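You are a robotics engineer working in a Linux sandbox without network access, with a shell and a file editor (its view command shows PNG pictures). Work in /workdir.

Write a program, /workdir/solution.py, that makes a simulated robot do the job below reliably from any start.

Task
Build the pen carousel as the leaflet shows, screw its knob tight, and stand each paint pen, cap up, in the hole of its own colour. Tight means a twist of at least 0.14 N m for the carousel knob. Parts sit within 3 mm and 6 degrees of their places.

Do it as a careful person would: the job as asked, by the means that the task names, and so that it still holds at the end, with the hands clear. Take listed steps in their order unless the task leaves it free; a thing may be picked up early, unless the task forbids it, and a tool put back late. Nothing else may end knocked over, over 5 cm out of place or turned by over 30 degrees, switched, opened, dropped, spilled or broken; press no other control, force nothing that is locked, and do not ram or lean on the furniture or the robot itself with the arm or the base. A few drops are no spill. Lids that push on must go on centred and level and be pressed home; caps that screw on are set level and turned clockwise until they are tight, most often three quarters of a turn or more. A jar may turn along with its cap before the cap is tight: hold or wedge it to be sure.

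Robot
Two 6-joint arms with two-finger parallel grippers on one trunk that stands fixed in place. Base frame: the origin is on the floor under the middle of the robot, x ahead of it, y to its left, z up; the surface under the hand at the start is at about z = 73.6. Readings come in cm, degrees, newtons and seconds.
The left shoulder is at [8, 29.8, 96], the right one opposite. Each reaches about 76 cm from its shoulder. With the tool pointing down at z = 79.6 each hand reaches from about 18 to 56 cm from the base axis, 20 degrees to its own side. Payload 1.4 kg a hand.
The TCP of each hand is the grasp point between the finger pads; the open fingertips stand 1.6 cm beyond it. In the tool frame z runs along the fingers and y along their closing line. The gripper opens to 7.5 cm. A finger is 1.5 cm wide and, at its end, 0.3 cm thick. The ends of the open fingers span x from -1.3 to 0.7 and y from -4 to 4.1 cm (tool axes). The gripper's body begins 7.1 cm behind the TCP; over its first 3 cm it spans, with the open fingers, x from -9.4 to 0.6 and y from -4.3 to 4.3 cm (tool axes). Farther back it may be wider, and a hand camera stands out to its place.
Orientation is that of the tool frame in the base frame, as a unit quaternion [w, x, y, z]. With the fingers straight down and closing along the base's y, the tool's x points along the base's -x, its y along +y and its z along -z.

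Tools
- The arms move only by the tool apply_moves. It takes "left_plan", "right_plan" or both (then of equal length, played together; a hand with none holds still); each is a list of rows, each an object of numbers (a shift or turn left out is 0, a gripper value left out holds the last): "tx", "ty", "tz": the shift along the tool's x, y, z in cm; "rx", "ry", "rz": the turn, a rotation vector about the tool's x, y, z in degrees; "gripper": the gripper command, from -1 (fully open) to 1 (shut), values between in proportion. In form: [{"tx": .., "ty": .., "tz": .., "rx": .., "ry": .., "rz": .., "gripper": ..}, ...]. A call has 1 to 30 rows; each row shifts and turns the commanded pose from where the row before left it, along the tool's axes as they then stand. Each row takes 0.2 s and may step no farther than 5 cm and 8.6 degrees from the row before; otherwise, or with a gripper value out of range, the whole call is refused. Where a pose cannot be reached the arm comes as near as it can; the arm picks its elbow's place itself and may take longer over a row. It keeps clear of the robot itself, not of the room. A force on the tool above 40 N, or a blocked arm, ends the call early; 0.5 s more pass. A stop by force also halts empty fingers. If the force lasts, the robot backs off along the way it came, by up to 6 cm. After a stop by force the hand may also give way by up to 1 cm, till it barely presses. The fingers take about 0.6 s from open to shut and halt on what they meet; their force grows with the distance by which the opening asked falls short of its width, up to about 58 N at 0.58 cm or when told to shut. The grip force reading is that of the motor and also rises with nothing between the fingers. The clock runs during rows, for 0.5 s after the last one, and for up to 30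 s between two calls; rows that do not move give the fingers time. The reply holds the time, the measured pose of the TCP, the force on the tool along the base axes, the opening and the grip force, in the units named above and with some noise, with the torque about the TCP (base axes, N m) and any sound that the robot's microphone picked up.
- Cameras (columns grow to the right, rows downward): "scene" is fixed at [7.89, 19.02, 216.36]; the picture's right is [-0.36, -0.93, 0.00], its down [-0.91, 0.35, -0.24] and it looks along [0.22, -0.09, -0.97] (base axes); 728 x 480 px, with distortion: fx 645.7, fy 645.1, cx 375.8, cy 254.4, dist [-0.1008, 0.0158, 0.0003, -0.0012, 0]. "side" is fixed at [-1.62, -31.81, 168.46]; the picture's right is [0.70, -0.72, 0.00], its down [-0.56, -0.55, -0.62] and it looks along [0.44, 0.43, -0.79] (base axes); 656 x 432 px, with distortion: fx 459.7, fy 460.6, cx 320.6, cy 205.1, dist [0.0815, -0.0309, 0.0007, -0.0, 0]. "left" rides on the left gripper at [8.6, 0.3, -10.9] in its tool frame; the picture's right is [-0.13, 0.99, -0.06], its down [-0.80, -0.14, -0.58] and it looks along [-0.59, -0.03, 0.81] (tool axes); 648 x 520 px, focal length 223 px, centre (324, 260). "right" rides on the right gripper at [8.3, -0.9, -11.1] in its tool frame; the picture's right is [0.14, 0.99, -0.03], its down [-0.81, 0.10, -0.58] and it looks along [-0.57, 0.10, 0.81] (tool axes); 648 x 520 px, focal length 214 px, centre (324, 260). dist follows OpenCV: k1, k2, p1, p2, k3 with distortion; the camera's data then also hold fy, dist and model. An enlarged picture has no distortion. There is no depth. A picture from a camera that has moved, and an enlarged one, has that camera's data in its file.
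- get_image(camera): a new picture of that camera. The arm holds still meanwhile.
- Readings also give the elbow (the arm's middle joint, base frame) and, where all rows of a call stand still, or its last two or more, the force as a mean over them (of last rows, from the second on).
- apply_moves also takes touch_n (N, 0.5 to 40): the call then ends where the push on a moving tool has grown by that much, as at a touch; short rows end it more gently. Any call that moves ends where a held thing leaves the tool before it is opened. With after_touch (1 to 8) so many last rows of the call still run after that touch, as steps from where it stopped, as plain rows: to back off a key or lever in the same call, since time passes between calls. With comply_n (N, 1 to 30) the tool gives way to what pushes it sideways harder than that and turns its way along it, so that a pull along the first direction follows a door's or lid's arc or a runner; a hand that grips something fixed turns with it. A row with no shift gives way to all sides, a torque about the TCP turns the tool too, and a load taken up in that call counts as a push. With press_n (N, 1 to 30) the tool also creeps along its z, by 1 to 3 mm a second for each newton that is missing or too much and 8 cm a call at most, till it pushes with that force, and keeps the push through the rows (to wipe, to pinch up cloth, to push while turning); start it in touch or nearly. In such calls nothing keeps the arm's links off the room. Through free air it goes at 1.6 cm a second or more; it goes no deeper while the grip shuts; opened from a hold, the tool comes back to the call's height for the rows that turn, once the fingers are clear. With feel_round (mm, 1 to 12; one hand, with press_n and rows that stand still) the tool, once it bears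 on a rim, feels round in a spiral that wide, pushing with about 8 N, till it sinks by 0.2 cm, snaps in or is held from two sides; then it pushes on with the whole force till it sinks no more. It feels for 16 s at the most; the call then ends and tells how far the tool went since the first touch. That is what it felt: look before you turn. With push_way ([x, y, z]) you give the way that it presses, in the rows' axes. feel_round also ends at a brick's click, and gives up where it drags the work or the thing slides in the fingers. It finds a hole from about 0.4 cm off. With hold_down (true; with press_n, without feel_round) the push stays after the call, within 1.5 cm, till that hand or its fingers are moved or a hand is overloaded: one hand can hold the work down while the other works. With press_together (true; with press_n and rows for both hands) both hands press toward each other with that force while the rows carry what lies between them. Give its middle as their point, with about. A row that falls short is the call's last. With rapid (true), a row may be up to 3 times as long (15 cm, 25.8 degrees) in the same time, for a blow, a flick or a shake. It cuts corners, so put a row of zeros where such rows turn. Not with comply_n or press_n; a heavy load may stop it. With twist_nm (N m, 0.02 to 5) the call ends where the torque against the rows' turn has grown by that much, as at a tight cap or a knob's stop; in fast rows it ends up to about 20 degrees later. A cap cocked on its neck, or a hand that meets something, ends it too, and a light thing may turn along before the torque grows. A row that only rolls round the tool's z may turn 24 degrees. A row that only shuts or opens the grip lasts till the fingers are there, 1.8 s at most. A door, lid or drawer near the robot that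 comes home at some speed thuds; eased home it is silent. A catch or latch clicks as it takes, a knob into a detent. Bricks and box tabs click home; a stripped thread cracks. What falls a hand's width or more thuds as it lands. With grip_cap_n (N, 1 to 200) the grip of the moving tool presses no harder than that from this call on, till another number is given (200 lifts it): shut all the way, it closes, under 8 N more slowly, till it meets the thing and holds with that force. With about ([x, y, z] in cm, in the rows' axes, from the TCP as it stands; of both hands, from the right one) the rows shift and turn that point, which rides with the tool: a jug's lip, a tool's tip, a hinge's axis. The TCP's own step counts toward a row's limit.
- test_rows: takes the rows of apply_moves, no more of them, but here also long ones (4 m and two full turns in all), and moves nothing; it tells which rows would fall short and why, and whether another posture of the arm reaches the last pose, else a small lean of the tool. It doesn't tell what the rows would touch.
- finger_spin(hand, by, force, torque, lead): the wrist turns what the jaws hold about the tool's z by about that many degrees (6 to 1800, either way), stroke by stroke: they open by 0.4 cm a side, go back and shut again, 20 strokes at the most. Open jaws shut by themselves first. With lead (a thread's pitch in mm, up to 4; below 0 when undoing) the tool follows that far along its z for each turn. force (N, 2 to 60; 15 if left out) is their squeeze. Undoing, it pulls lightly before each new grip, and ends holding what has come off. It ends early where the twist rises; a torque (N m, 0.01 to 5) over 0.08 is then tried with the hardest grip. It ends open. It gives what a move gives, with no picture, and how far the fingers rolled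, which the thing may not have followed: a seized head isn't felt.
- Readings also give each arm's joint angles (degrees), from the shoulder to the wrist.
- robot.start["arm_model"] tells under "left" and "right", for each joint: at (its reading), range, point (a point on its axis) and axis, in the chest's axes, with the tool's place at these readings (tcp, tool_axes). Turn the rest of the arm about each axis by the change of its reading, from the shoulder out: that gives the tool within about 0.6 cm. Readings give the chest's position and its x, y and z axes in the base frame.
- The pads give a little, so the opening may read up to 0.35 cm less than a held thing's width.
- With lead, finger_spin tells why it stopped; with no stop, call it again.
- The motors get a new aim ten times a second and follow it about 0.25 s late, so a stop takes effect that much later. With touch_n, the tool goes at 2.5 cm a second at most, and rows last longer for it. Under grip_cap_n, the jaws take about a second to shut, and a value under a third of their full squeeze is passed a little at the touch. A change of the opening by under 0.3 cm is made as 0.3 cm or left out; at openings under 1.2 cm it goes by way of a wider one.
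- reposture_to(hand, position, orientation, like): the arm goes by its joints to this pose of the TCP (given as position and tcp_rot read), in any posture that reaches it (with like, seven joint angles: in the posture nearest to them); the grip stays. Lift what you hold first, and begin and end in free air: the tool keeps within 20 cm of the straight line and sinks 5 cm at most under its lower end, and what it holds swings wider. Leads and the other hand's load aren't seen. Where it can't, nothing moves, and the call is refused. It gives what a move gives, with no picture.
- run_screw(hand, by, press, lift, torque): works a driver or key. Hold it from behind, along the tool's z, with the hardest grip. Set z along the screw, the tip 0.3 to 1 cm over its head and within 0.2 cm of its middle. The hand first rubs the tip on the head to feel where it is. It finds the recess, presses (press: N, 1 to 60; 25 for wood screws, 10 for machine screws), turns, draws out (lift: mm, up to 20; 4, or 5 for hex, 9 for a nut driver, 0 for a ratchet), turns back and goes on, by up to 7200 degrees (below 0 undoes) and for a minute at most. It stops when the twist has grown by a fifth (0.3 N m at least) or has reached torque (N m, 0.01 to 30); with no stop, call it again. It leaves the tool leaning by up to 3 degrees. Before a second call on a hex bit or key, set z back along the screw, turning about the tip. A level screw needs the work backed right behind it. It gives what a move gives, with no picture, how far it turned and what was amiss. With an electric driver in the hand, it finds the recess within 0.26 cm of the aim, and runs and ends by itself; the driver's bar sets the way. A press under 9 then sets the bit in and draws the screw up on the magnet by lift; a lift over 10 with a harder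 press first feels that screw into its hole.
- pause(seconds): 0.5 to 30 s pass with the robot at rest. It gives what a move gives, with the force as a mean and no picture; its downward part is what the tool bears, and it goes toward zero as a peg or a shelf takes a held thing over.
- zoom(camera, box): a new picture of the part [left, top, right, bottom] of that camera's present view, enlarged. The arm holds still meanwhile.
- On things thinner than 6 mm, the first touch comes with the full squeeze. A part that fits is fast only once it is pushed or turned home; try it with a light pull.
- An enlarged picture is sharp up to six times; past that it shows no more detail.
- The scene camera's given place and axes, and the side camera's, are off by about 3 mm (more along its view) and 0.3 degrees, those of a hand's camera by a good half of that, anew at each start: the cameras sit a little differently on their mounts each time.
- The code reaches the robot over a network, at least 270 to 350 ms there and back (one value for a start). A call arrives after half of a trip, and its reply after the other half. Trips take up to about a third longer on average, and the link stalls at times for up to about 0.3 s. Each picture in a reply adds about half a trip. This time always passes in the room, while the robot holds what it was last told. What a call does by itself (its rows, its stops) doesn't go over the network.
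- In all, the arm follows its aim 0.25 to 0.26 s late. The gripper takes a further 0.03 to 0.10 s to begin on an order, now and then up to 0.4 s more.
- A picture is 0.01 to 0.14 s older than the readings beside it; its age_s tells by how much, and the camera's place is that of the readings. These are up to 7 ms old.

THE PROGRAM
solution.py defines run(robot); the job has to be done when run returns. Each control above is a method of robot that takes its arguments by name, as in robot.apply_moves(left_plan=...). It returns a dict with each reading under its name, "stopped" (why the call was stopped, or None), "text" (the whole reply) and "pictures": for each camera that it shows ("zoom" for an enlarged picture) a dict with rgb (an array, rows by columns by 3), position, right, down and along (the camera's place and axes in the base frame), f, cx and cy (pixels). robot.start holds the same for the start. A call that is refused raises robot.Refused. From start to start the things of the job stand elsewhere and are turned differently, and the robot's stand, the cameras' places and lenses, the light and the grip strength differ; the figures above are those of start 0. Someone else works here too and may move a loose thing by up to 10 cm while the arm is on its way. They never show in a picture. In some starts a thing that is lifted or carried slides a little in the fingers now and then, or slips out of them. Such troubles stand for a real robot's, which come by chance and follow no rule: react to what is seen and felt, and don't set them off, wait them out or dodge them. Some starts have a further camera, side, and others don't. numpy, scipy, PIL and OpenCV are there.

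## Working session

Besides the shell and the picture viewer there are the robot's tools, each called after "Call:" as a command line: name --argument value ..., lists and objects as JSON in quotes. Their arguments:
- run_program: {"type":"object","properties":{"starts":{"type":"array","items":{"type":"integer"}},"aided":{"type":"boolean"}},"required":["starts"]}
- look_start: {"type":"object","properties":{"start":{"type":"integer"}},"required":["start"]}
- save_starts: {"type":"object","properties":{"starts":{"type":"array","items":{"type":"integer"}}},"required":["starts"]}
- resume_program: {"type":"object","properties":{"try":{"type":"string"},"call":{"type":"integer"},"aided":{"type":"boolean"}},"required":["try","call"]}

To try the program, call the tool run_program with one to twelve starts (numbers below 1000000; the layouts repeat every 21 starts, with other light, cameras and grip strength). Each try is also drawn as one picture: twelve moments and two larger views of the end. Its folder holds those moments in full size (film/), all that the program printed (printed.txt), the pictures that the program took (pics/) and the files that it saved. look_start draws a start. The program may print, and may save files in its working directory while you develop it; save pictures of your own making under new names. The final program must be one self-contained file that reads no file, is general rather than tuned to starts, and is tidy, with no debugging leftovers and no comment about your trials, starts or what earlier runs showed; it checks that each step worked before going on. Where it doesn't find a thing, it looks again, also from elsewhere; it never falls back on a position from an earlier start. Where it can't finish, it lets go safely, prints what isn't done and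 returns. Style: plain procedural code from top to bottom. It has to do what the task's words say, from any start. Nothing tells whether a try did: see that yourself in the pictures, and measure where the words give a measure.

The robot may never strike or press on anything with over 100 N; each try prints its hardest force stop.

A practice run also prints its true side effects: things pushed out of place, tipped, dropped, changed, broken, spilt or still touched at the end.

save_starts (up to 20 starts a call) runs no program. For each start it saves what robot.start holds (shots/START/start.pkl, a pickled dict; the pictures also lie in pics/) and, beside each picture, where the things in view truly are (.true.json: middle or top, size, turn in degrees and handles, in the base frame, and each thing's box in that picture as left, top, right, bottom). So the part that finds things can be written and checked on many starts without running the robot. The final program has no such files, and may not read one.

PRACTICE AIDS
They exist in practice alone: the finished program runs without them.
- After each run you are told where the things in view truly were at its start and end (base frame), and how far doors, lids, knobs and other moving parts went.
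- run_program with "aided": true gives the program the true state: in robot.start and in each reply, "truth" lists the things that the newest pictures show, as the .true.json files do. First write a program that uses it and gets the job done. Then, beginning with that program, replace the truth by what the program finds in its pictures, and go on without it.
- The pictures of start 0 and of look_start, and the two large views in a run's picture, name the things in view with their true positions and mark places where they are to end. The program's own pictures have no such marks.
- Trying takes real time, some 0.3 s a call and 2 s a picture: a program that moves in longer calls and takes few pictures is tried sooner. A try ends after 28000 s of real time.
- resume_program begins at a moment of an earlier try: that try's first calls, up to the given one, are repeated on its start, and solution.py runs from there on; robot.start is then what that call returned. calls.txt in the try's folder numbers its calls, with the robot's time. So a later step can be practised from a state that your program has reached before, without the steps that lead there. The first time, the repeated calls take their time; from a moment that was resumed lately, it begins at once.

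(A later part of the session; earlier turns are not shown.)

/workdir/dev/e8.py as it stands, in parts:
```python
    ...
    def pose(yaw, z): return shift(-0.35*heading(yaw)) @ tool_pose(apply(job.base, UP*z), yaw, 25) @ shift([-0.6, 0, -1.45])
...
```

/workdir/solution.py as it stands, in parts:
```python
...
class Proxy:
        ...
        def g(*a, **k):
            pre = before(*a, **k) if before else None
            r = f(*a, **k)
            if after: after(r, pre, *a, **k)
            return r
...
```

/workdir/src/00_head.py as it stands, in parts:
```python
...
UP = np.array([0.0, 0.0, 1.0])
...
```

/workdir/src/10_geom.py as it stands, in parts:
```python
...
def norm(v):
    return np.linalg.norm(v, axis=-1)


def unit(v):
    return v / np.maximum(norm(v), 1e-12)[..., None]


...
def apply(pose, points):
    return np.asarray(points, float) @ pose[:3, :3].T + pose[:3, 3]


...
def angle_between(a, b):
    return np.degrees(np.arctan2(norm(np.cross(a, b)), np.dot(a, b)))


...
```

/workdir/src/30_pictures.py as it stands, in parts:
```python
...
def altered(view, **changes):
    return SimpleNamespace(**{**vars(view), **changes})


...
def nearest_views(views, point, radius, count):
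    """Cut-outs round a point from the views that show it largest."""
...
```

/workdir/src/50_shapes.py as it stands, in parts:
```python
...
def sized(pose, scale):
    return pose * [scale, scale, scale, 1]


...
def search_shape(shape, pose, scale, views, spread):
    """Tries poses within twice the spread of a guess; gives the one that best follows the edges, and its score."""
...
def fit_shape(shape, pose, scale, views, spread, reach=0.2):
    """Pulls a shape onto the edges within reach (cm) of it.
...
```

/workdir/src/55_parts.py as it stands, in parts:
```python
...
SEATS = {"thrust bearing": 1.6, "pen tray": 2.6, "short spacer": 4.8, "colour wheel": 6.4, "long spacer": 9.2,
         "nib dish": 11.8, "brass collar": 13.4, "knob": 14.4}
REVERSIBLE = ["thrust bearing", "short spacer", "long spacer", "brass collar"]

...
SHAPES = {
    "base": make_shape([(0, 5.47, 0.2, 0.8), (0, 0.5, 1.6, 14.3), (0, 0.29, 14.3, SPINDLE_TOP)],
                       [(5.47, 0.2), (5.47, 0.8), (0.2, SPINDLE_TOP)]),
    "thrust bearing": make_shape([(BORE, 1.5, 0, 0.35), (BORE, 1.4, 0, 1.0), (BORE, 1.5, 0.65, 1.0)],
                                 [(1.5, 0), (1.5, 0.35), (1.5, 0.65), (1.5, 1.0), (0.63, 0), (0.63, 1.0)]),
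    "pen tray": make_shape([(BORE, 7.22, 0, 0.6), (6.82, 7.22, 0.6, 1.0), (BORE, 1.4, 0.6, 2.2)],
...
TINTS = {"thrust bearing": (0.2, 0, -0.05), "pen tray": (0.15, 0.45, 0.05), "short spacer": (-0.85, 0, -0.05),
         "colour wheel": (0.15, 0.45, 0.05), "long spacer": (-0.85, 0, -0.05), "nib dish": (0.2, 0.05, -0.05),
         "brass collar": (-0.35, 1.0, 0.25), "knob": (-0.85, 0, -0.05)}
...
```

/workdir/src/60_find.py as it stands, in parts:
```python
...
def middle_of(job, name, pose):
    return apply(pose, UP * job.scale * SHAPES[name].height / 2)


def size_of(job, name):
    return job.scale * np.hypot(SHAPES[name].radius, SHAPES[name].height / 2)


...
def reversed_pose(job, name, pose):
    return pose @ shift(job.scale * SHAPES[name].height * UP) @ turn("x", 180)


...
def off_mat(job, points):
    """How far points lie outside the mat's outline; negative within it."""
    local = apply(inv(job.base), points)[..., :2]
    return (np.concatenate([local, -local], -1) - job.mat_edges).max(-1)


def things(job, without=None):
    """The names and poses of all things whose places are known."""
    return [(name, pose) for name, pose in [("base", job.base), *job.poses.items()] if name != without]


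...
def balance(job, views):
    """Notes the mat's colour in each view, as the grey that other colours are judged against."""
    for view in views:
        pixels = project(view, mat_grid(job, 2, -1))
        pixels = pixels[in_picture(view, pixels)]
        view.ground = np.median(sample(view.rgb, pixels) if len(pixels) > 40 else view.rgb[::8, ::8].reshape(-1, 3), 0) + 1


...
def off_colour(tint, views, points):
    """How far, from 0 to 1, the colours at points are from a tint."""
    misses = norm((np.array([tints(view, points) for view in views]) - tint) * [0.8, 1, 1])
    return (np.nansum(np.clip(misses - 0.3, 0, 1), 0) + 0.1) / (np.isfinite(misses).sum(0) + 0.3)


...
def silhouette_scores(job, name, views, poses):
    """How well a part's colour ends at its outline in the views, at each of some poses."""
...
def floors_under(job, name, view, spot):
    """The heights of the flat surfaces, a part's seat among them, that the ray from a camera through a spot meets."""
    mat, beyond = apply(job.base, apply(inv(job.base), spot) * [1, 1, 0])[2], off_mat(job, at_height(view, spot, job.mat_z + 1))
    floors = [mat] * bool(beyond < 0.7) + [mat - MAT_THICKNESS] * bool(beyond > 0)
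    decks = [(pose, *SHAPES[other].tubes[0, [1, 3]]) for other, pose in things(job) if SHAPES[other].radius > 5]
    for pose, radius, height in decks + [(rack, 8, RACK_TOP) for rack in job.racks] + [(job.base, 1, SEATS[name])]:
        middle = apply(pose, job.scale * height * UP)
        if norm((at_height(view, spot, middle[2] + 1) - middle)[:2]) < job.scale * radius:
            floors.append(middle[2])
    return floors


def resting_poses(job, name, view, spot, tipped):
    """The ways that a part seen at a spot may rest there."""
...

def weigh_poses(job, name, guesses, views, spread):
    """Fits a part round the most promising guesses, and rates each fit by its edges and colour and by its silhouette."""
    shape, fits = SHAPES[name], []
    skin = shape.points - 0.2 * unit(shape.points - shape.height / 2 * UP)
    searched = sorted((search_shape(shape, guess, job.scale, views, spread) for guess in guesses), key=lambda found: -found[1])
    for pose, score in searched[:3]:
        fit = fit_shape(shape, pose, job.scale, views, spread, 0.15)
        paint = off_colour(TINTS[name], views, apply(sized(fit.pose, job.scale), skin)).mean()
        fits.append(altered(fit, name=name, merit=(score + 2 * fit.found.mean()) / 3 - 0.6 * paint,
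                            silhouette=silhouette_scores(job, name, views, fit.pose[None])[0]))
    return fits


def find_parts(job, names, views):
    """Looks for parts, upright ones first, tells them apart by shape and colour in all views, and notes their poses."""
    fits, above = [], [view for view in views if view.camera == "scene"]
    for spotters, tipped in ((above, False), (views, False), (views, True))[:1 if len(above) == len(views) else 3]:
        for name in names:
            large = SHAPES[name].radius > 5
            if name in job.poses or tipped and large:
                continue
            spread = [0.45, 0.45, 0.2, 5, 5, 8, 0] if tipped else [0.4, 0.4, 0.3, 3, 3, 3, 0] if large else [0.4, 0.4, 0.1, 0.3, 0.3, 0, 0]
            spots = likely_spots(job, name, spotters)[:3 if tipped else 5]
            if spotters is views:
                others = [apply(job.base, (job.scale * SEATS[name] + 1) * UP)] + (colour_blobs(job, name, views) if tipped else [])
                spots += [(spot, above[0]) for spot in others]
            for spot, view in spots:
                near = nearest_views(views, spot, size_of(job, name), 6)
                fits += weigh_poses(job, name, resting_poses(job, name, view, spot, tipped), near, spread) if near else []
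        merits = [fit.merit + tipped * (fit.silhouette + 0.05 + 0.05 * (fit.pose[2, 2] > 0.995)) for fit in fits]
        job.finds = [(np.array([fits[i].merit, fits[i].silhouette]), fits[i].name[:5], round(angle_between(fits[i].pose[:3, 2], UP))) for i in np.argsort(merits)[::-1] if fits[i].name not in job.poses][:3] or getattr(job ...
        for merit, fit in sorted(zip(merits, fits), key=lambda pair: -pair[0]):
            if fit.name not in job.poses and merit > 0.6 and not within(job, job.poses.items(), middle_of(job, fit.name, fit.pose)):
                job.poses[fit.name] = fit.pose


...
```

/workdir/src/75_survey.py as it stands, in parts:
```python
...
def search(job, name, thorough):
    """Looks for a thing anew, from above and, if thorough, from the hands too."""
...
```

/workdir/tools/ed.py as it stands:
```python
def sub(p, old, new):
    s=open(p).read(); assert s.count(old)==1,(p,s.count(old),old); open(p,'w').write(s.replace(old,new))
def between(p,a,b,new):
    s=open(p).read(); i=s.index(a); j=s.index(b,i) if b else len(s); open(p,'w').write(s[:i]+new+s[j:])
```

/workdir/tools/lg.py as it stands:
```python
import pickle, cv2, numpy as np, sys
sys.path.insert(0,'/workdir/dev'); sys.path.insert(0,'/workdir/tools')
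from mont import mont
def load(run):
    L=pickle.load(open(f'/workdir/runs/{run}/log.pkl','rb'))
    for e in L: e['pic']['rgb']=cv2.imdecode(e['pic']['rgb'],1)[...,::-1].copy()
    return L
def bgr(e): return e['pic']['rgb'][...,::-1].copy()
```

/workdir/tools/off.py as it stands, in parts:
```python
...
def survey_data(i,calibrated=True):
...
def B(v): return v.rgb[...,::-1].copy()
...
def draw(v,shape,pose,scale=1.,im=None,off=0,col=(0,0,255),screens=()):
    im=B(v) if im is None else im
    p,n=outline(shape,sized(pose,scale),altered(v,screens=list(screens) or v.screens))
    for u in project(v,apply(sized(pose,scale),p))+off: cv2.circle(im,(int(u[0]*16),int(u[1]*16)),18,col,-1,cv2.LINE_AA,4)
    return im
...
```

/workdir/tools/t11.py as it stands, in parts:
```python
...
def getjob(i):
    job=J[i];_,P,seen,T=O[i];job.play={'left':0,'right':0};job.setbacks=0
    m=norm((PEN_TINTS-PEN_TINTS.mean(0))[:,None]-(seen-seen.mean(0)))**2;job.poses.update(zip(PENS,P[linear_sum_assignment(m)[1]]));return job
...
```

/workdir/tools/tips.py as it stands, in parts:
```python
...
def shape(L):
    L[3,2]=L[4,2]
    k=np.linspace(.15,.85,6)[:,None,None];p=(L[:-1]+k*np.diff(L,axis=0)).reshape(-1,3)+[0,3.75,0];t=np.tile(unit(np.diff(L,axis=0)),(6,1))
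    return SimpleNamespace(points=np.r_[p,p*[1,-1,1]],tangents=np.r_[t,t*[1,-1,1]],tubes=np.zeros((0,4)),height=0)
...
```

```bash
cd /workdir/tools; grep -l "jobs.pkl" *.py; cat > t46.py <<'EOF'
from off import *
from t11 import getjob
W=weigh_poses; ALL=[]
def weigh_poses(*a):
    r=W(*a); ALL.extend(r); return r
for i in map(int,sys.argv[1:]):
    _,V,T=survey_data(i); job=getjob(i); old={n:job.poses.pop(n) for n in SEATS}
    S=[v for v in V if v.camera=='scene' or v.tag=='cal']; balance(job,S); ALL.clear(); t0=time.process_time()
    find_parts(job,list(SEATS),S); o=[]
    for n in SEATS:
        if n not in job.poses: o.append(n+' MISSING'); continue
        P=job.poses[n]; f=[f for f in ALL if f.pose is P][0]; d=norm(middle_of(job,n,P)-middle_of(job,n,old[n])); a=angle_between(P[:3,2],old[n][:3,2])
        rival=max([g.merit for g in ALL if g.name==n and norm((g.pose-P)[:3,3])>3]+[0])
        o.append(f'{n.split()[-1][:4]} {f.merit:.2f}/{rival:.2f}'+(f' T{angle_between(P[:3,2],UP):.0f}' if P[2,2]<.998 else '')+(f' DIFF {d:.1f} {a:.0f}' if d>.25 or a>4 else ''))
    print(i%21,' '.join(o).replace('0.','.'),round(time.process_time()-t0),flush=True)
EOF
export OPENBLAS_NUM_THREADS=1; (timeout 570 python3 t46.py $(seq 21 30) > /tmp/o1 2>&1 & timeout 570 python3 t46.py $(seq 31 40) > /tmp/o2 2>&1; wait); cat /tmp/o1 /tmp/o2
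```

```text
t10.py
t11.py
t8.py
Traceback (most recent call last):
  File "/workdir/tools/t46.py", line 12, in <module>
    P=job.poses[n]; f=[f for f in ALL if f.pose is P][0]; d=norm(middle_of(job,n,P)-middle_of(job,n,old[n])); a=angle_between(P[:3,2],old[n][:3,2])
                      ~~~~~~~~~~~~~~~~~~~~~~~~~~~~~~~^^^
IndexError: list index out of range
Traceback (most recent call last):
  File "/workdir/tools/t46.py", line 12, in <module>
    P=job.poses[n]; f=[f for f in ALL if f.pose is P][0]; d=norm(middle_of(job,n,P)-middle_of(job,n,old[n])); a=angle_between(P[:3,2],old[n][:3,2])
                      ~~~~~~~~~~~~~~~~~~~~~~~~~~~~~~~^^^
IndexError: list index out of range
```

```bash
cd /workdir/tools; sed -i 's/^for i in map/import off; off.weigh_poses=weigh_poses\nfor i in map/' t46.py
export OPENBLAS_NUM_THREADS=1; (timeout 570 python3 t46.py $(seq 21 30) > /tmp/o1 2>&1 & timeout 570 python3 t46.py $(seq 31 40) > /tmp/o2 2>&1; wait); cat /tmp/o1 /tmp/o2
```

```text
0 bear .61/.19 tray .67/.38 spac .67/.44 whee .46/.19 spac .65/.32 dish .69/.16 coll .52/.27 knob .59/.18 40
1 bear .63/.31 tray .74/.39 spac .57/.44 T89 whee .49/.19 spac .75/.15 dish .80/.17 coll .63/.36 knob .69/.15 27
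2 bear .62/.30 tray .70/.38 spac .68/.44 whee .51/.19 spac .68/.37 dish .80/.18 coll .51/.40 knob .65/.15 29
3 bear .62/.38 tray .74/.37 spac .64/.42 whee .46/.20 spac .71/.33 dish .78/.23 T29 coll .57/.26 knob .67/.15 46
4 bear .64/.35 tray .69/.39 spac .75/.49 whee .45/.19 spac .67/.39 dish .78/.16 coll .59/.27 knob .72/.20 29
5 bear .64/.40 tray .65/.38 spac .66/.48 whee .48/.20 spac .69/.19 dish .78/.14 coll .56/.41 knob .72/.18 28
6 bear .62/.45 tray .67/.38 spac .61/.47 T90 whee .44/.19 spac .62/.13 dish .72/.18 coll .53/.30 knob .68/.16 39
7 bear .60/.28 tray .74/.40 spac .65/.46 whee .49/.20 spac .74/.38 dish .76/.19 coll .57/.30 knob .63/.20 40
8 bear .61/.22 tray .70/.38 spac .67/.46 whee .47/.20 spac .70/.31 dish .71/.17 coll .48/.21 knob .64/.20 28
9 bear .56/.31 tray .69/.37 spac .71/.47 whee .45/.20 spac .72/.30 dish .73/.19 T19 coll .50/.22 knob .71/.24 58
10 bear .58/.36 tray .67/.38 spac .65/.45 whee .45/.20 spac .72/.36 dish .74/.15 coll .57/.27 knob .72/.18 38
11 bear .62/.22 tray .67/.36 spac .40/.44 whee .48/.22 spac .76/.12 dish .79/.15 coll .57/.30 knob .68/.18 35
12 bear .60/.39 tray .69/.39 spac .70/.47 whee .50/.21 spac .73/.39 dish .75/.17 coll .47/.27 knob .29/.20 DIFF .2 93 52
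13 bear .63/.32 tray .69/.39 spac .45/.48 whee .44/.20 spac .69/.14 dish .72/.15 coll .56/.28 knob .72/.18 37
14 bear .68/.43 tray .71/.40 spac .67/.44 whee .49/.21 spac .71/.33 dish .71/.17 coll .52/.33 knob .66/.19 30
15 bear .65/.31 tray .69/.41 spac .74/.42 whee .50/.17 spac .65/.46 dish .79/.17 coll .66/.43 knob .61/.21 T14 37
16 bear .61/.28 tray .69/.36 spac .72/.48 whee .50/.20 spac .70/.44 dish .76/.15 coll .59/.33 knob .64/.19 26
17 bear .61/.32 tray .69/.37 spac .52/.53 whee .46/.20 spac .76/.27 dish .74/.18 coll .56/.38 knob .69/.17 38
18 bear .64/.26 tray .68/.40 spac .72/.50 whee .48/.20 spac .73/.32 dish .70/.30 T19 coll .48/.44 knob .65/.21 44
19 bear .63/.26 tray .69/.39 spac .71/.44 whee .48/.19 spac .71/.38 dish .74/.17 coll .56/.38 knob .69/.14 30
```

```bash
cd /workdir/tools; cat > t47.py <<'EOF'
from off import *
from t11 import getjob
import off
W=weigh_poses; ALL=[]
def wp(*a):
    r=W(*a); ALL.extend(r); return r
off.weigh_poses=wp
i=33;_,V,T=survey_data(i); job=getjob(i); old=job.poses.pop('knob')
S=[v for v in V if v.camera=='scene' or v.tag=='cal']; balance(job,S)
find_parts(job,['knob'],S)
for f in sorted(ALL,key=lambda f:-f.merit)[:8]: print(round(f.merit,2),round(f.silhouette,2),middle_of(job,'knob',f.pose),f.pose[:3,2])
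near=nearest_views(S,middle_of(job,'knob',old),2,8)
for f in W(job,'knob',[old,reversed_pose(job,'knob',old)],near[:6],[.2,.2,.2,5,5,5,0]): print('old',round(f.merit,2),round(f.silhouette,2),middle_of(job,'knob',f.pose),f.pose[:3,2])
print(job.mat_z,off_mat(job,middle_of(job,'knob',old)))
rows=[]
for P in (None,old,job.poses['knob']):
    ims=[]
    for v in near:
        k=200/max(v.rgb.shape[:2]); w=altered(v,rgb=np.uint8(255*(cv2.resize(v.rgb,None,fx=k,fy=k,interpolation=cv2.INTER_CUBIC)/255)**.6),f=v.f*k,centre=(v.centre+.5)*k-.5)
        im=B(w) if P is None else draw(w,SHAPES['knob'],P,job.scale); o=np.zeros((202,202,3),np.uint8); o[:im.shape[0],:im.shape[1]]=im; ims.append(o)
    rows.append(np.hstack(ims))
cv2.imwrite('../v/a.png',np.vstack(rows))
EOF
OPENBLAS_NUM_THREADS=1 python3 t47.py
```

```text
0.33 0.3 [26.66 -8.15 75.78] [ 0.09 -0.03 -1.  ]
0.32 0.29 [26.62 -8.13 75.76] [ 0.   -0.03 -1.  ]
0.32 0.3 [26.66 -8.15 75.78] [ 0.08 -0.04 -1.  ]
0.32 0.28 [26.62 -8.16 75.75] [ 0.02 -0.04 -1.  ]
0.31 0.28 [26.56 -8.12 75.49] [ 0.37 -0.14  0.92]
0.3 0.28 [26.54 -8.12 75.48] [ 0.38 -0.12  0.92]
0.29 0.29 [26.63 -8.09 75.48] [ 0.29 -0.41  0.86]
0.29 0.3 [26.67 -8.13 75.47] [ 0.01 -0.01  1.  ]
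old 0.38 0.43 [26.89 -8.14 75.58] [-1.    0.03 -0.05]
old 0.17 0.28 [26.44 -8.14 75.63] [ 1.   -0.02 -0.04]
75.3790307354113 2.175924489684224
```

View /workdir/v/a.png

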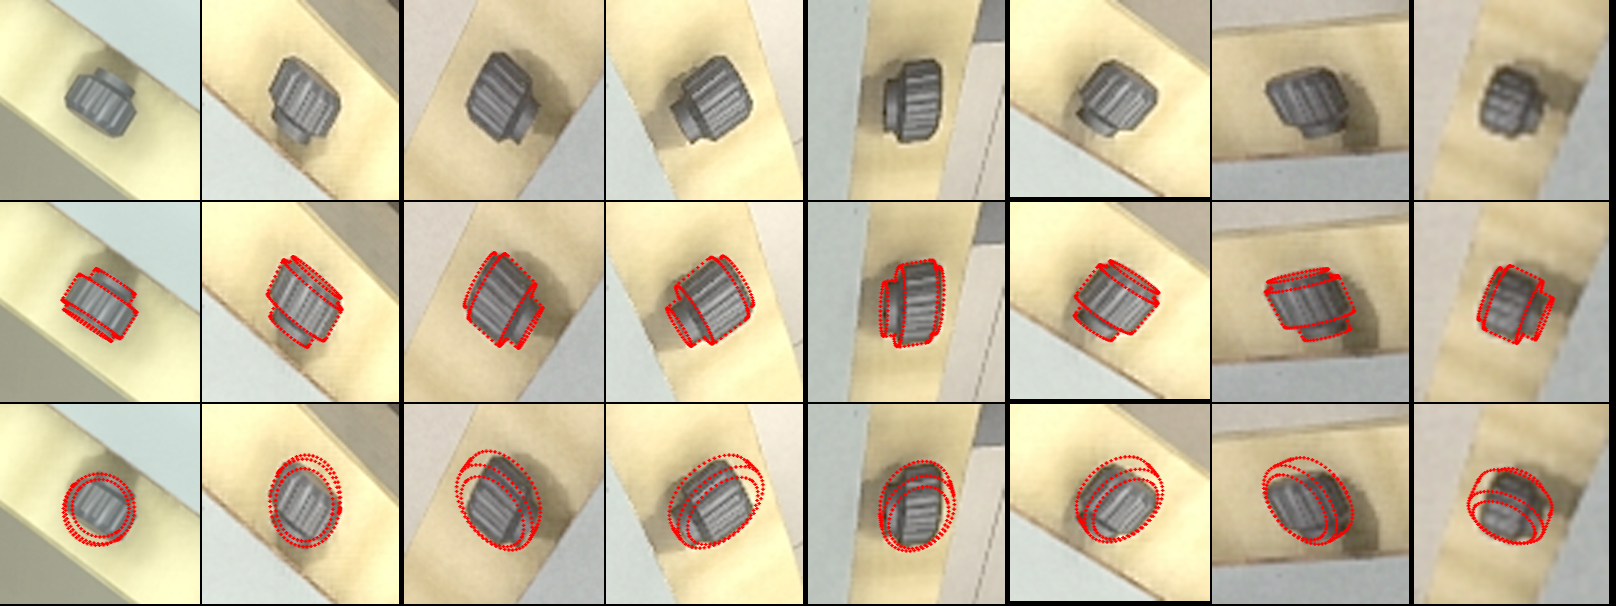

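```bash
cd /workdir && cat > /tmp/e.py <<'EOF'
import sys; sys.path.insert(0,'/workdir/tools')
from ed import *
p='src/60_find.py'
between(p,'def weigh_poses','def find_parts','''def weigh_poses(job, name, guesses, views, spread):
    """Fits a part round the most promising guesses, and rates each fit by its edges and colour and by its silhouette."""
    shape, fits = SHAPES[name], []
    skin = shape.points - 0.2 * unit(shape.points - shape.height / 2 * UP)
    poses, scores = map(np.array, zip(*(search_shape(shape, guess, job.scale, views, spread) for guess in guesses)))
    for best in np.argsort(-scores - 2 * silhouette_scores(job, name, views, poses))[:3 + len(guesses) // 8]:
        fit = fit_shape(shape, poses[best], job.scale, views, spread, 0.15)
        paint = off_colour(TINTS[name], views, apply(sized(fit.pose, job.scale), skin)).mean() * (name not in LARGE)
        fits.append(altered(fit, name=name, merit=(scores[best] + 2 * fit.found.mean()) / 3 - 0.6 * paint,
                            silhouette=silhouette_scores(job, name, views, fit.pose[None])[0]))
    return fits


''')
sub(p,'''            large = SHAPES[name].radius > 5
            if name in job.poses or tipped and large:
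                continue
            spread = [0.45, 0.45, 0.2, 5, 5, 8, 0] if tipped else [0.4, 0.4, 0.3, 3, 3, 3, 0] if large else [0.4, 0.4, 0.1, 0.3, 0.3, 0, 0]
''','''            if name in job.poses or tipped and name in LARGE:
                continue
            rise, tilt = (0.2, 6) if tipped else (0.3, 3) if name in LARGE else (0.1, 0.3)
''')
sub(p,'''                near = nearest_views(views, spot, size_of(job, name), 6)
                fits += weigh_poses(job, name, resting_poses(job, name, view, spot, tipped), near, spread) if near else []
''','''                near, guesses = nearest_views(views, spot, size_of(job, name), 6), resting_poses(job, name, view, spot, tipped)
                if near and guesses:
                    fits += weigh_poses(job, name, guesses, near, [0.45, 0.45, rise, tilt, tilt, tilt, 0])
''')
sub(p,"for other, pose in things(job) if SHAPES[other].radius > 5]","for other, pose in things(job) if other in LARGE]")
sub('src/55_parts.py','REVERSIBLE =','LARGE = ["base", "pen tray", "colour wheel"]\nREVERSIBLE =')
EOF
python3 /tmp/e.py; cd tools; export OPENBLAS_NUM_THREADS=1; (timeout 570 python3 t46.py 33 33 33 36 22 27 > /tmp/o1 2>&1 & timeout 570 python3 t46.py 24 30 39 32 34 38 > /tmp/o2 2>&1; wait); cat /tmp/o1 /tmp/o2
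```

```text
12 bear .60/.31 tray .76/.46 spac .70/.47 whee .61/.24 spac .73/.39 dish .74/.17 coll .48/.17 knob .37/.20 T93 46
12 bear .60/.31 tray .74/.46 spac .70/.47 whee .62/.24 spac .72/.39 dish .74/.17 coll .48/.17 knob .37/.16 T93 37
12 bear .60/.30 tray .74/.46 spac .69/.46 whee .62/.24 spac .73/.39 dish .74/.17 coll .48/.17 knob .37/.21 T93 49
15 bear .65/.31 tray .75/.48 spac .74/.42 whee .61/.22 spac .65/.46 dish .79/.17 coll .66/.42 knob .61/.21 T14 30
1 bear .64/.31 tray .76/.46 spac .57/.43 T89 whee .61/.22 spac .75/.15 dish .80/.17 coll .63/.36 knob .69/.15 21
6 bear .62/.45 tray .70/.43 spac .59/.47 T89 whee .54/.22 spac .62/.13 dish .72/.18 coll .53/.34 knob .68/.16 41
3 bear .62/.39 tray .77/.46 spac .64/.43 whee .61/.23 spac .71/.34 dish .76/.32 T29 coll .57/.26 knob .67/.15 42
9 bear .56/.31 tray .75/.45 spac .71/.47 whee .60/.24 spac .72/.30 dish .71/.25 T19 coll .50/.23 knob .71/.24 52
18 bear .64/.26 tray .73/.48 spac .72/.50 whee .60/.24 spac .73/.33 dish .70/.26 T19 coll .50/.43 knob .65/.21 53
11 bear .62/.22 tray .71/.42 spac .40/.44 whee .63/.25 spac .76/.11 dish .79/.15 coll .57/.22 knob .68/.17 32
13 bear .63/.32 tray .73/.46 spac .45/.46 whee .58/.23 spac .69/.14 dish .72/.16 coll .56/.29 knob .71/.19 42
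17 bear .61/.32 tray .74/.44 spac .52/.53 whee .58/.23 spac .76/.27 dish .74/.18 coll .56/.37 knob .69/.16 35
```

```bash
cd /workdir; grep -h "UNSEEN" runs/021*/log.txt runs/020_start42/log.txt runs/019*/log.txt | cut -c1-170; echo; grep -h "sighted" runs/02[01]*/log.txt | python3 -c "
import sys,re,collections,numpy as np
D=collections.defaultdict(list)
for l in sys.stdin:
    m=re.search(r'sighted (.*) (\w) \[([^\]]*)\]',l); n=m[1]; n='pen' if n.endswith(' pen') else n; v=[float(x) for x in m[3].split()]
    D[n,m[2]=='s',len(v)].append(v[-1])
for k,v in sorted(D.items()): print(k,len(v),sorted(v)[:4],np.median(v))
"
```

```text
[121 v49]   UNSEEN short spacer l [0.95 0.06] moved [-0.04  0.11  0.31] [ 0.24 -0.76 -0.  ] truth d[0.16 4.93 0.44] tilt 0
[126 v57]   UNSEEN pen tray r [0.18] moved [ 5.72 15.36  8.93] [-1.63 -1.26  0.  ] truth d[ 1.4   0.39 11.24] tilt 0
[128 v58]   UNSEEN pen tray r [0.19] moved [ 5.73 15.36  8.91] [-1.48 -1.21  0.  ] truth d[ 1.42  0.4  11.22] tilt 0
[451 v97]   UNSEEN green pen r [0.12] moved [ 0.2  -0.11  0.64] [-2.54  0.11  0.01] truth d[-0.87 15.35  4.02] tilt 0
[453 v98]   UNSEEN green pen r [0.] moved [-0.1  -0.08 -0.44] [-0.21  0.76 -0.  ] truth d[-1.16 15.38  2.94] tilt 0

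('brass collar', False, 1) 2 [0.71, 0.74] 0.725
('brass collar', False, 2) 9 [0.74, 0.75, 0.75, 0.76] 0.78
('colour wheel', False, 1) 84 [0.26, 0.3, 0.3, 0.3] 0.545
('colour wheel', False, 2) 9 [0.67, 0.69, 0.7, 0.71] 0.72
('colour wheel', True, 1) 56 [0.34, 0.36, 0.36, 0.58] 0.7
('knob', False, 1) 4 [0.53, 0.54, 0.56, 0.56] 0.55
('knob', False, 2) 9 [0.53, 0.53, 0.56, 0.56] 0.57
('long spacer', False, 1) 2 [0.75, 0.79] 0.77
('long spacer', False, 2) 9 [0.73, 0.78, 0.83, 0.84] 0.85
('nib dish', False, 1) 2 [0.88, 0.88] 0.88
('nib dish', False, 2) 9 [0.86, 0.86, 0.88, 0.88] 0.89
('pen', False, 1) 48 [0.54, 0.57, 0.59, 0.59] 0.695
('pen', False, 2) 89 [0.5, 0.52, 0.55, 0.56] 0.69
('pen tray', False, 1) 6 [0.74, 0.74, 0.75, 0.77] 0.76
('pen tray', False, 2) 10 [0.66, 0.67, 0.69, 0.7] 0.72
('short spacer', False, 1) 6 [0.79, 0.79, 0.8, 0.8] 0.8
('short spacer', False, 2) 10 [0.6, 0.62, 0.73, 0.76] 0.77
('thrust bearing', False, 1) 6 [0.66, 0.71, 0.8, 0.81] 0.805
('thrust bearing', False, 2) 10 [0.6, 0.63, 0.75, 0.76] 0.775
```

```bash
cd /workdir && wc -l src/*.py dev/*.py && cat src/00_head.py src/10_geom.py src/20_motion.py
```

```text
    23 src/00_head.py
   152 src/10_geom.py
   119 src/20_motion.py
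    58 src/25_gripper.py
   124 src/30_pictures.py
   160 src/40_calib.py
   160 src/50_shapes.py
    58 src/55_parts.py
   359 src/60_find.py
   201 src/70_plan.py
   136 src/75_survey.py
   195 src/80_handle.py
    85 src/85_knob.py
    39 src/88_run.py
    65 dev/aid.py
    87 dev/common.py
    50 dev/d1.py
    27 dev/e1.py
    19 dev/e2.py
    30 dev/e3.py
    20 dev/e4.py
    24 dev/e5.py
    26 dev/e6.py
    35 dev/e7.py
    51 dev/e8.py
    19 dev/e9.py
    15 dev/f1.py
    77 dev/kin.py
  2414 total
"""Builds the pen carousel, screws its knob tight and stands the twelve paint pens in it.

Lengths are in cm and angles in degrees. A pose is a 4 x 4 matrix. The state of the job lives in one
namespace, `job`, that the functions hand to each other.
"""
from types import SimpleNamespace

import cv2
import numpy as np
from scipy.ndimage import gaussian_filter
from scipy.optimize import linear_sum_assignment
from scipy.spatial import ConvexHull

cv2.setNumThreads(1)

SIDE = {"left": 1, "right": -1}
OTHER = {"left": "right", "right": "left"}
UP = np.array([0.0, 0.0, 1.0])
WIDE_OPEN = 7.5
TABLE_Z = 73.8  # roughly; the cameras measure the true height
GRIP_FORCE = 20  # N
TIGHT = 0.14  # N m
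RANDOM = np.random.default_rng(0)


# ---------------------------------------------------------------- poses and arm kinematics

TOOL_DOWN = np.diag([-1.0, 1.0, -1.0, 1.0])
JOINT_LOW = np.array([-140.0, -85.0, -70.0, -174.0, -84.0, -114.0])
JOINT_HIGH = np.array([140.0, 115.0, 80.0, -4.0, 84.0, 114.0])


def norm(v):
    return np.linalg.norm(v, axis=-1)


def unit(v):
    return v / np.maximum(norm(v), 1e-12)[..., None]


def wrap(angle):
    return (angle + 180) % 360 - 180


def heading(angle):
    a = np.radians(angle)
    return np.stack([np.cos(a), np.sin(a), 0 * a], -1)


def bearing_of(v):
    return np.degrees(np.arctan2(v[..., 1], v[..., 0]))


def grid(xs, ys):
    return np.dstack([*np.meshgrid(xs, ys), np.zeros((len(ys), len(xs)))])


def shift(v):
    v = np.asarray(v, float)
    pose = np.tile(np.eye(4), v.shape[:-1] + (1, 1))
    pose[..., :3, 3] = v
    return pose


def turn(axis, angle):
    i, j = {"x": (1, 2), "y": (2, 0), "z": (0, 1)}[axis]
    a = np.radians(angle)
    pose = np.tile(np.eye(4), np.shape(a) + (1, 1))
    pose[..., i, i] = pose[..., j, j] = np.cos(a)
    pose[..., j, i] = np.sin(a)
    pose[..., i, j] = -np.sin(a)
    return pose


def to_pose(six):
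    """The pose for a shift and a rotation vector."""
    pose = shift(six[:3])
    pose[:3, :3] = cv2.Rodrigues(np.radians(np.asarray(six[3:6], float)))[0]
    return pose


def to_six(pose):
    return np.r_[pose[:3, 3], np.degrees(cv2.Rodrigues(pose[:3, :3].copy())[0][:, 0])]


def inv(pose):
    back = shift(-(pose[..., None, :3, 3] @ pose[..., :3, :3])[..., 0, :])
    back[..., :3, :3] = np.swapaxes(pose[..., :3, :3], -1, -2)
    return back


def apply(pose, points):
    return np.asarray(points, float) @ pose[:3, :3].T + pose[:3, 3]


def apply_all(poses, points):
    return points @ np.swapaxes(poses[..., :3, :3], -1, -2) + poses[..., None, :3, 3]


def lifted(pose, height):
    return shift(np.multiply.outer(height, UP)) @ pose


def swing(a, b):
    """The least rotation that takes direction a to direction b."""
    axis = np.cross(a, b) + 1e-9 * np.cross(a, [0.6, 0.8, 0.0])
    return to_pose(np.r_[0, 0, 0, unit(axis) * angle_between(a, b)])


def angle_between(a, b):
    return np.degrees(np.arctan2(norm(np.cross(a, b)), np.dot(a, b)))


def about(point, rotation):
    return shift(point) @ rotation @ shift(-np.asarray(point))


def spun_like(pose, model):
    """The pose of a round thing, spun about its own axis to be most like another."""
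    return shift(pose[:3, 3]) @ swing(model[:3, 2], pose[:3, 2]) @ shift(-model[:3, 3]) @ model


def tool_pose(point, yaw, lean):
    """The tool at a point, closing level, its fingers leaning from straight down toward the heading yaw."""
    return shift(point) @ turn("z", yaw) @ turn("y", -np.asarray(lean)) @ TOOL_DOWN


def shoulder(hand):
    return np.array([6.0, 30.0 * SIDE[hand], 96.0])


def arm_pose(hand, joints):
    a = np.moveaxis(np.asarray(joints, float), -1, 0)
    return (shift(shoulder(hand)) @ turn("z", a[0]) @ shift([2, 0, 0]) @ turn("y", a[1]) @ shift([0, 0, 26.4])
            @ turn("y", a[2]) @ shift([24.5, 0, 6]) @ turn("y", a[3]) @ shift([0, 0, -7.4])
            @ turn("x", a[4]) @ turn("z", a[5]) @ shift([-4.4, 0, -16.63]) @ TOOL_DOWN)


def arm_joints(hand, pose):
    """The joint angles for a tool pose; NaN where it is out of reach."""
    wrist = pose[..., :3, :] @ [-4.4, 0, -16.63, 1] - shoulder(hand)
    waist = bearing_of(wrist)
    m = turn("z", -waist) @ pose @ TOOL_DOWN
    pitch = np.arctan2(m[..., 0, 2], m[..., 2, 2])
    side = -np.arcsin(np.clip(m[..., 1, 2], -1, 1))
    roll = np.arctan2(m[..., 1, 0], m[..., 1, 1])
    out, up = norm(wrist[..., :2]) - 2 + 7.4 * np.sin(pitch), wrist[..., 2] + 7.4 * np.cos(pitch)
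    upper, fore, span = 26.4, np.hypot(24.5, 6), np.hypot(out, up)
    with np.errstate(invalid="ignore"):
        elbow = np.arccos((span ** 2 - upper ** 2 - fore ** 2) / (2 * upper * fore)) - np.arctan2(24.5, 6)
        lift = np.arctan2(out, up) - np.arccos((span ** 2 + upper ** 2 - fore ** 2) / (2 * span * upper))
    return np.stack([waist, *np.degrees([lift, elbow, pitch - lift - elbow, side, roll])], -1)


def joint_room(hand, pose):
    """How many degrees the joint nearest to its limit has left at a pose; negative where out of reach."""
    joints = arm_joints(hand, pose)
    return np.nan_to_num(np.minimum(joints - JOINT_LOW, JOINT_HIGH - joints), nan=-90).min(-1)


# Prior spread of an arm's errors: base pose, joint offsets, joint gains, sag of three joints, waist play, tool pose.
ERROR_SPREAD = np.array([0.7] * 3 + [0.8] * 3 + [1.0] * 6 + [0.15] * 6 + [0.25] * 3 + [0.04] + [0.4] * 3 + [3.0] * 3)


def true_pose(hand, errors, joints, play):
    """Where the tool truly is at these joint readings; play (-1 to 1) tells which way the waist last turned."""
    joints = np.asarray(joints, float)
    upper, fore, wrist = np.radians(np.moveaxis(np.cumsum(joints[..., 1:4], -1), -1, 0))
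    on_wrist = -12 * np.sin(wrist)
    on_elbow = on_wrist + 34 * np.cos(fore) + 8 * np.sin(fore)
    load = np.stack([on_elbow / 50 + np.sin(upper), on_elbow / 50, on_wrist / 12], -1)
    bent = joints * (1 + errors[12:18] / 50) + errors[6:12]
    bent[..., 1:4] += (errors[18:21] + [0.3, 0.1, 0.3]) * load
    bent[..., 0] -= (errors[21] + 0.1) * play
    return about(shoulder(hand), to_pose(errors[:6])) @ arm_pose(hand, bent) @ to_pose(errors[22:])


# ---------------------------------------------------------------- moving

ROW_GRAIN = np.array([100, 100, 100, 10, 10, 10])  # steps to a cm or degree; the robot rounds finer rows off


def read_pose(reply, hand):
    w, *axis = reply[hand + "_tcp_rot"]
    angle = 2 * np.degrees(np.arctan2(norm(axis), w))
    return to_pose(np.r_[reply[hand + "_position"], unit(np.array(axis)) * angle])


def take_readings(job, reply):
    job.reply = reply
    for hand in SIDE:
        joints = arm_joints(hand, read_pose(reply, hand))
        if np.isfinite(joints).all():
            job.play[hand] = np.clip(job.play[hand] + 10 * (joints[0] - job.joints.get(hand, joints)[0]), -1, 1)
            job.joints[hand] = joints


def gap(job, hand):
    return job.reply[hand + "_finger_gap"]


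def tool_now(job, hand):
    return true_pose(hand, job.errors[hand], job.joints[hand], job.play[hand])


def tool_at(job, hand, reading):
    """Where the tool truly is when the arm reads this pose."""
    return true_pose(hand, job.errors[hand], arm_joints(hand, reading), job.play[hand])


def reading_for(job, hand, pose):
    """The pose that the arm reads when its tool truly is at this one."""
    reading = pose @ inv(to_pose(job.errors[hand][22:]))
    for _ in range(3):
        reading = reading @ inv(tool_at(job, hand, reading)) @ pose
    return reading


def aim_of(job, hand):
    """The true pose that the tool has last been sent to."""
    return tool_at(job, hand, job.command[hand])


def send(job, hand, readings, opening=None, give=2.5, **options):
    """Runs a hand through a list of commanded poses; tells whether it got to within `give` of the end."""
    for first in range(0, len(readings), 30):
        rows = []
        for pose in readings[first:first + 30]:
            change = np.round(to_six(inv(job.command[hand]) @ pose) * ROW_GRAIN) / ROW_GRAIN
            rows.append(dict(zip(("tx", "ty", "tz", "rx", "ry", "rz"), change.tolist())))
            if opening is not None:
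                rows[-1]["gripper"] = float(np.clip(1 - 2 * opening / WIDE_OPEN, -1, 1))
            job.command[hand] = job.command[hand] @ to_pose(change)
        take_readings(job, job.robot.apply_moves(**{hand + "_plan": rows}, **options))
        lag = to_six(inv(job.command[hand]) @ read_pose(job.reply, hand))
        if job.reply["stopped"] or max(norm(lag[:3]), norm(lag[3:]) / 5) > give:
            job.command[hand] = read_pose(job.reply, hand)
            return False
    return True


def in_steps(poses, step):
    """The way through some poses, without the first, in straight steps of at most that length."""
    steps = []
    for start, end in zip(poses, poses[1:]):
        change = to_six(inv(start) @ end)
        count = int(max(norm(change[:3]) / step, norm(change[3:]) / min(8, 6 * step))) + 1
        steps += [start @ to_pose(change * (i + 1) / count) for i in range(count)]
    return np.array(steps)


def joint_path(job, hand, start, end):
    """Poses along the way between two on which all joints turn evenly."""
    a, b = arm_joints(hand, reading_for(job, hand, np.array([start, end])))
    coarse = arm_pose(hand, np.linspace(a, b, 9))
    length = max(norm(np.diff(coarse[:, :3, 3], axis=0)).max() / 2.7, norm(np.diff(coarse[:, :3, :3], axis=0)).max() / 0.11)
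    return true_pose(hand, job.errors[hand], np.linspace(a, b, int(8 * np.nan_to_num(length)) + 2), job.play[hand])


def glide(job, hand, poses, step=3.0, **options):
    """Moves the tool in straight lines through true poses; tells whether it got to the end."""
    readings = reading_for(job, hand, np.array(poses))
    return np.isfinite(readings).all() and send(job, hand, in_steps([job.command[hand], *readings], step), **options)


def nudge(job, hand, way, step=0.5, **options):
    """Shifts the commanded pose along the base's axes."""
    return send(job, hand, in_steps([job.command[hand], shift(way) @ job.command[hand]], step), **options)


def above_command(job, hand):
    return job.reply[hand + "_position"][2] - job.command[hand][2, 3]


def held_up(job, hand):
    """Whether the tool stays farther above its command than the joints' friction explains."""
    return job.reply["stopped"] or above_command(job, hand) > 0.95


def sink_to(job, hand, pose, within, point=(0, 0, 0)):
    """Sinks in ever shorter steps, making up for the joints' lag, till a point of the tool is that near to its place.

    Going down all the time keeps the friction in the joints the same. Gives the height that is left over.
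    """
    for attempt in range(10):
        miss = apply(pose, point) - apply(tool_now(job, hand), point)
        if held_up(job, hand) or max(norm(miss[:2]), -miss[2] / 1.5) < within * (1 + attempt / 6):
            break
        nudge(job, hand, np.clip(0.8 * miss, [-0.6, -0.6, -2.5], [0.6, 0.6, 0]), touch_n=6)
    return -miss[2]


def set_fingers(job, hand, opening, **options):
    send(job, hand, [job.command[hand]] * 2, opening, **options)
```

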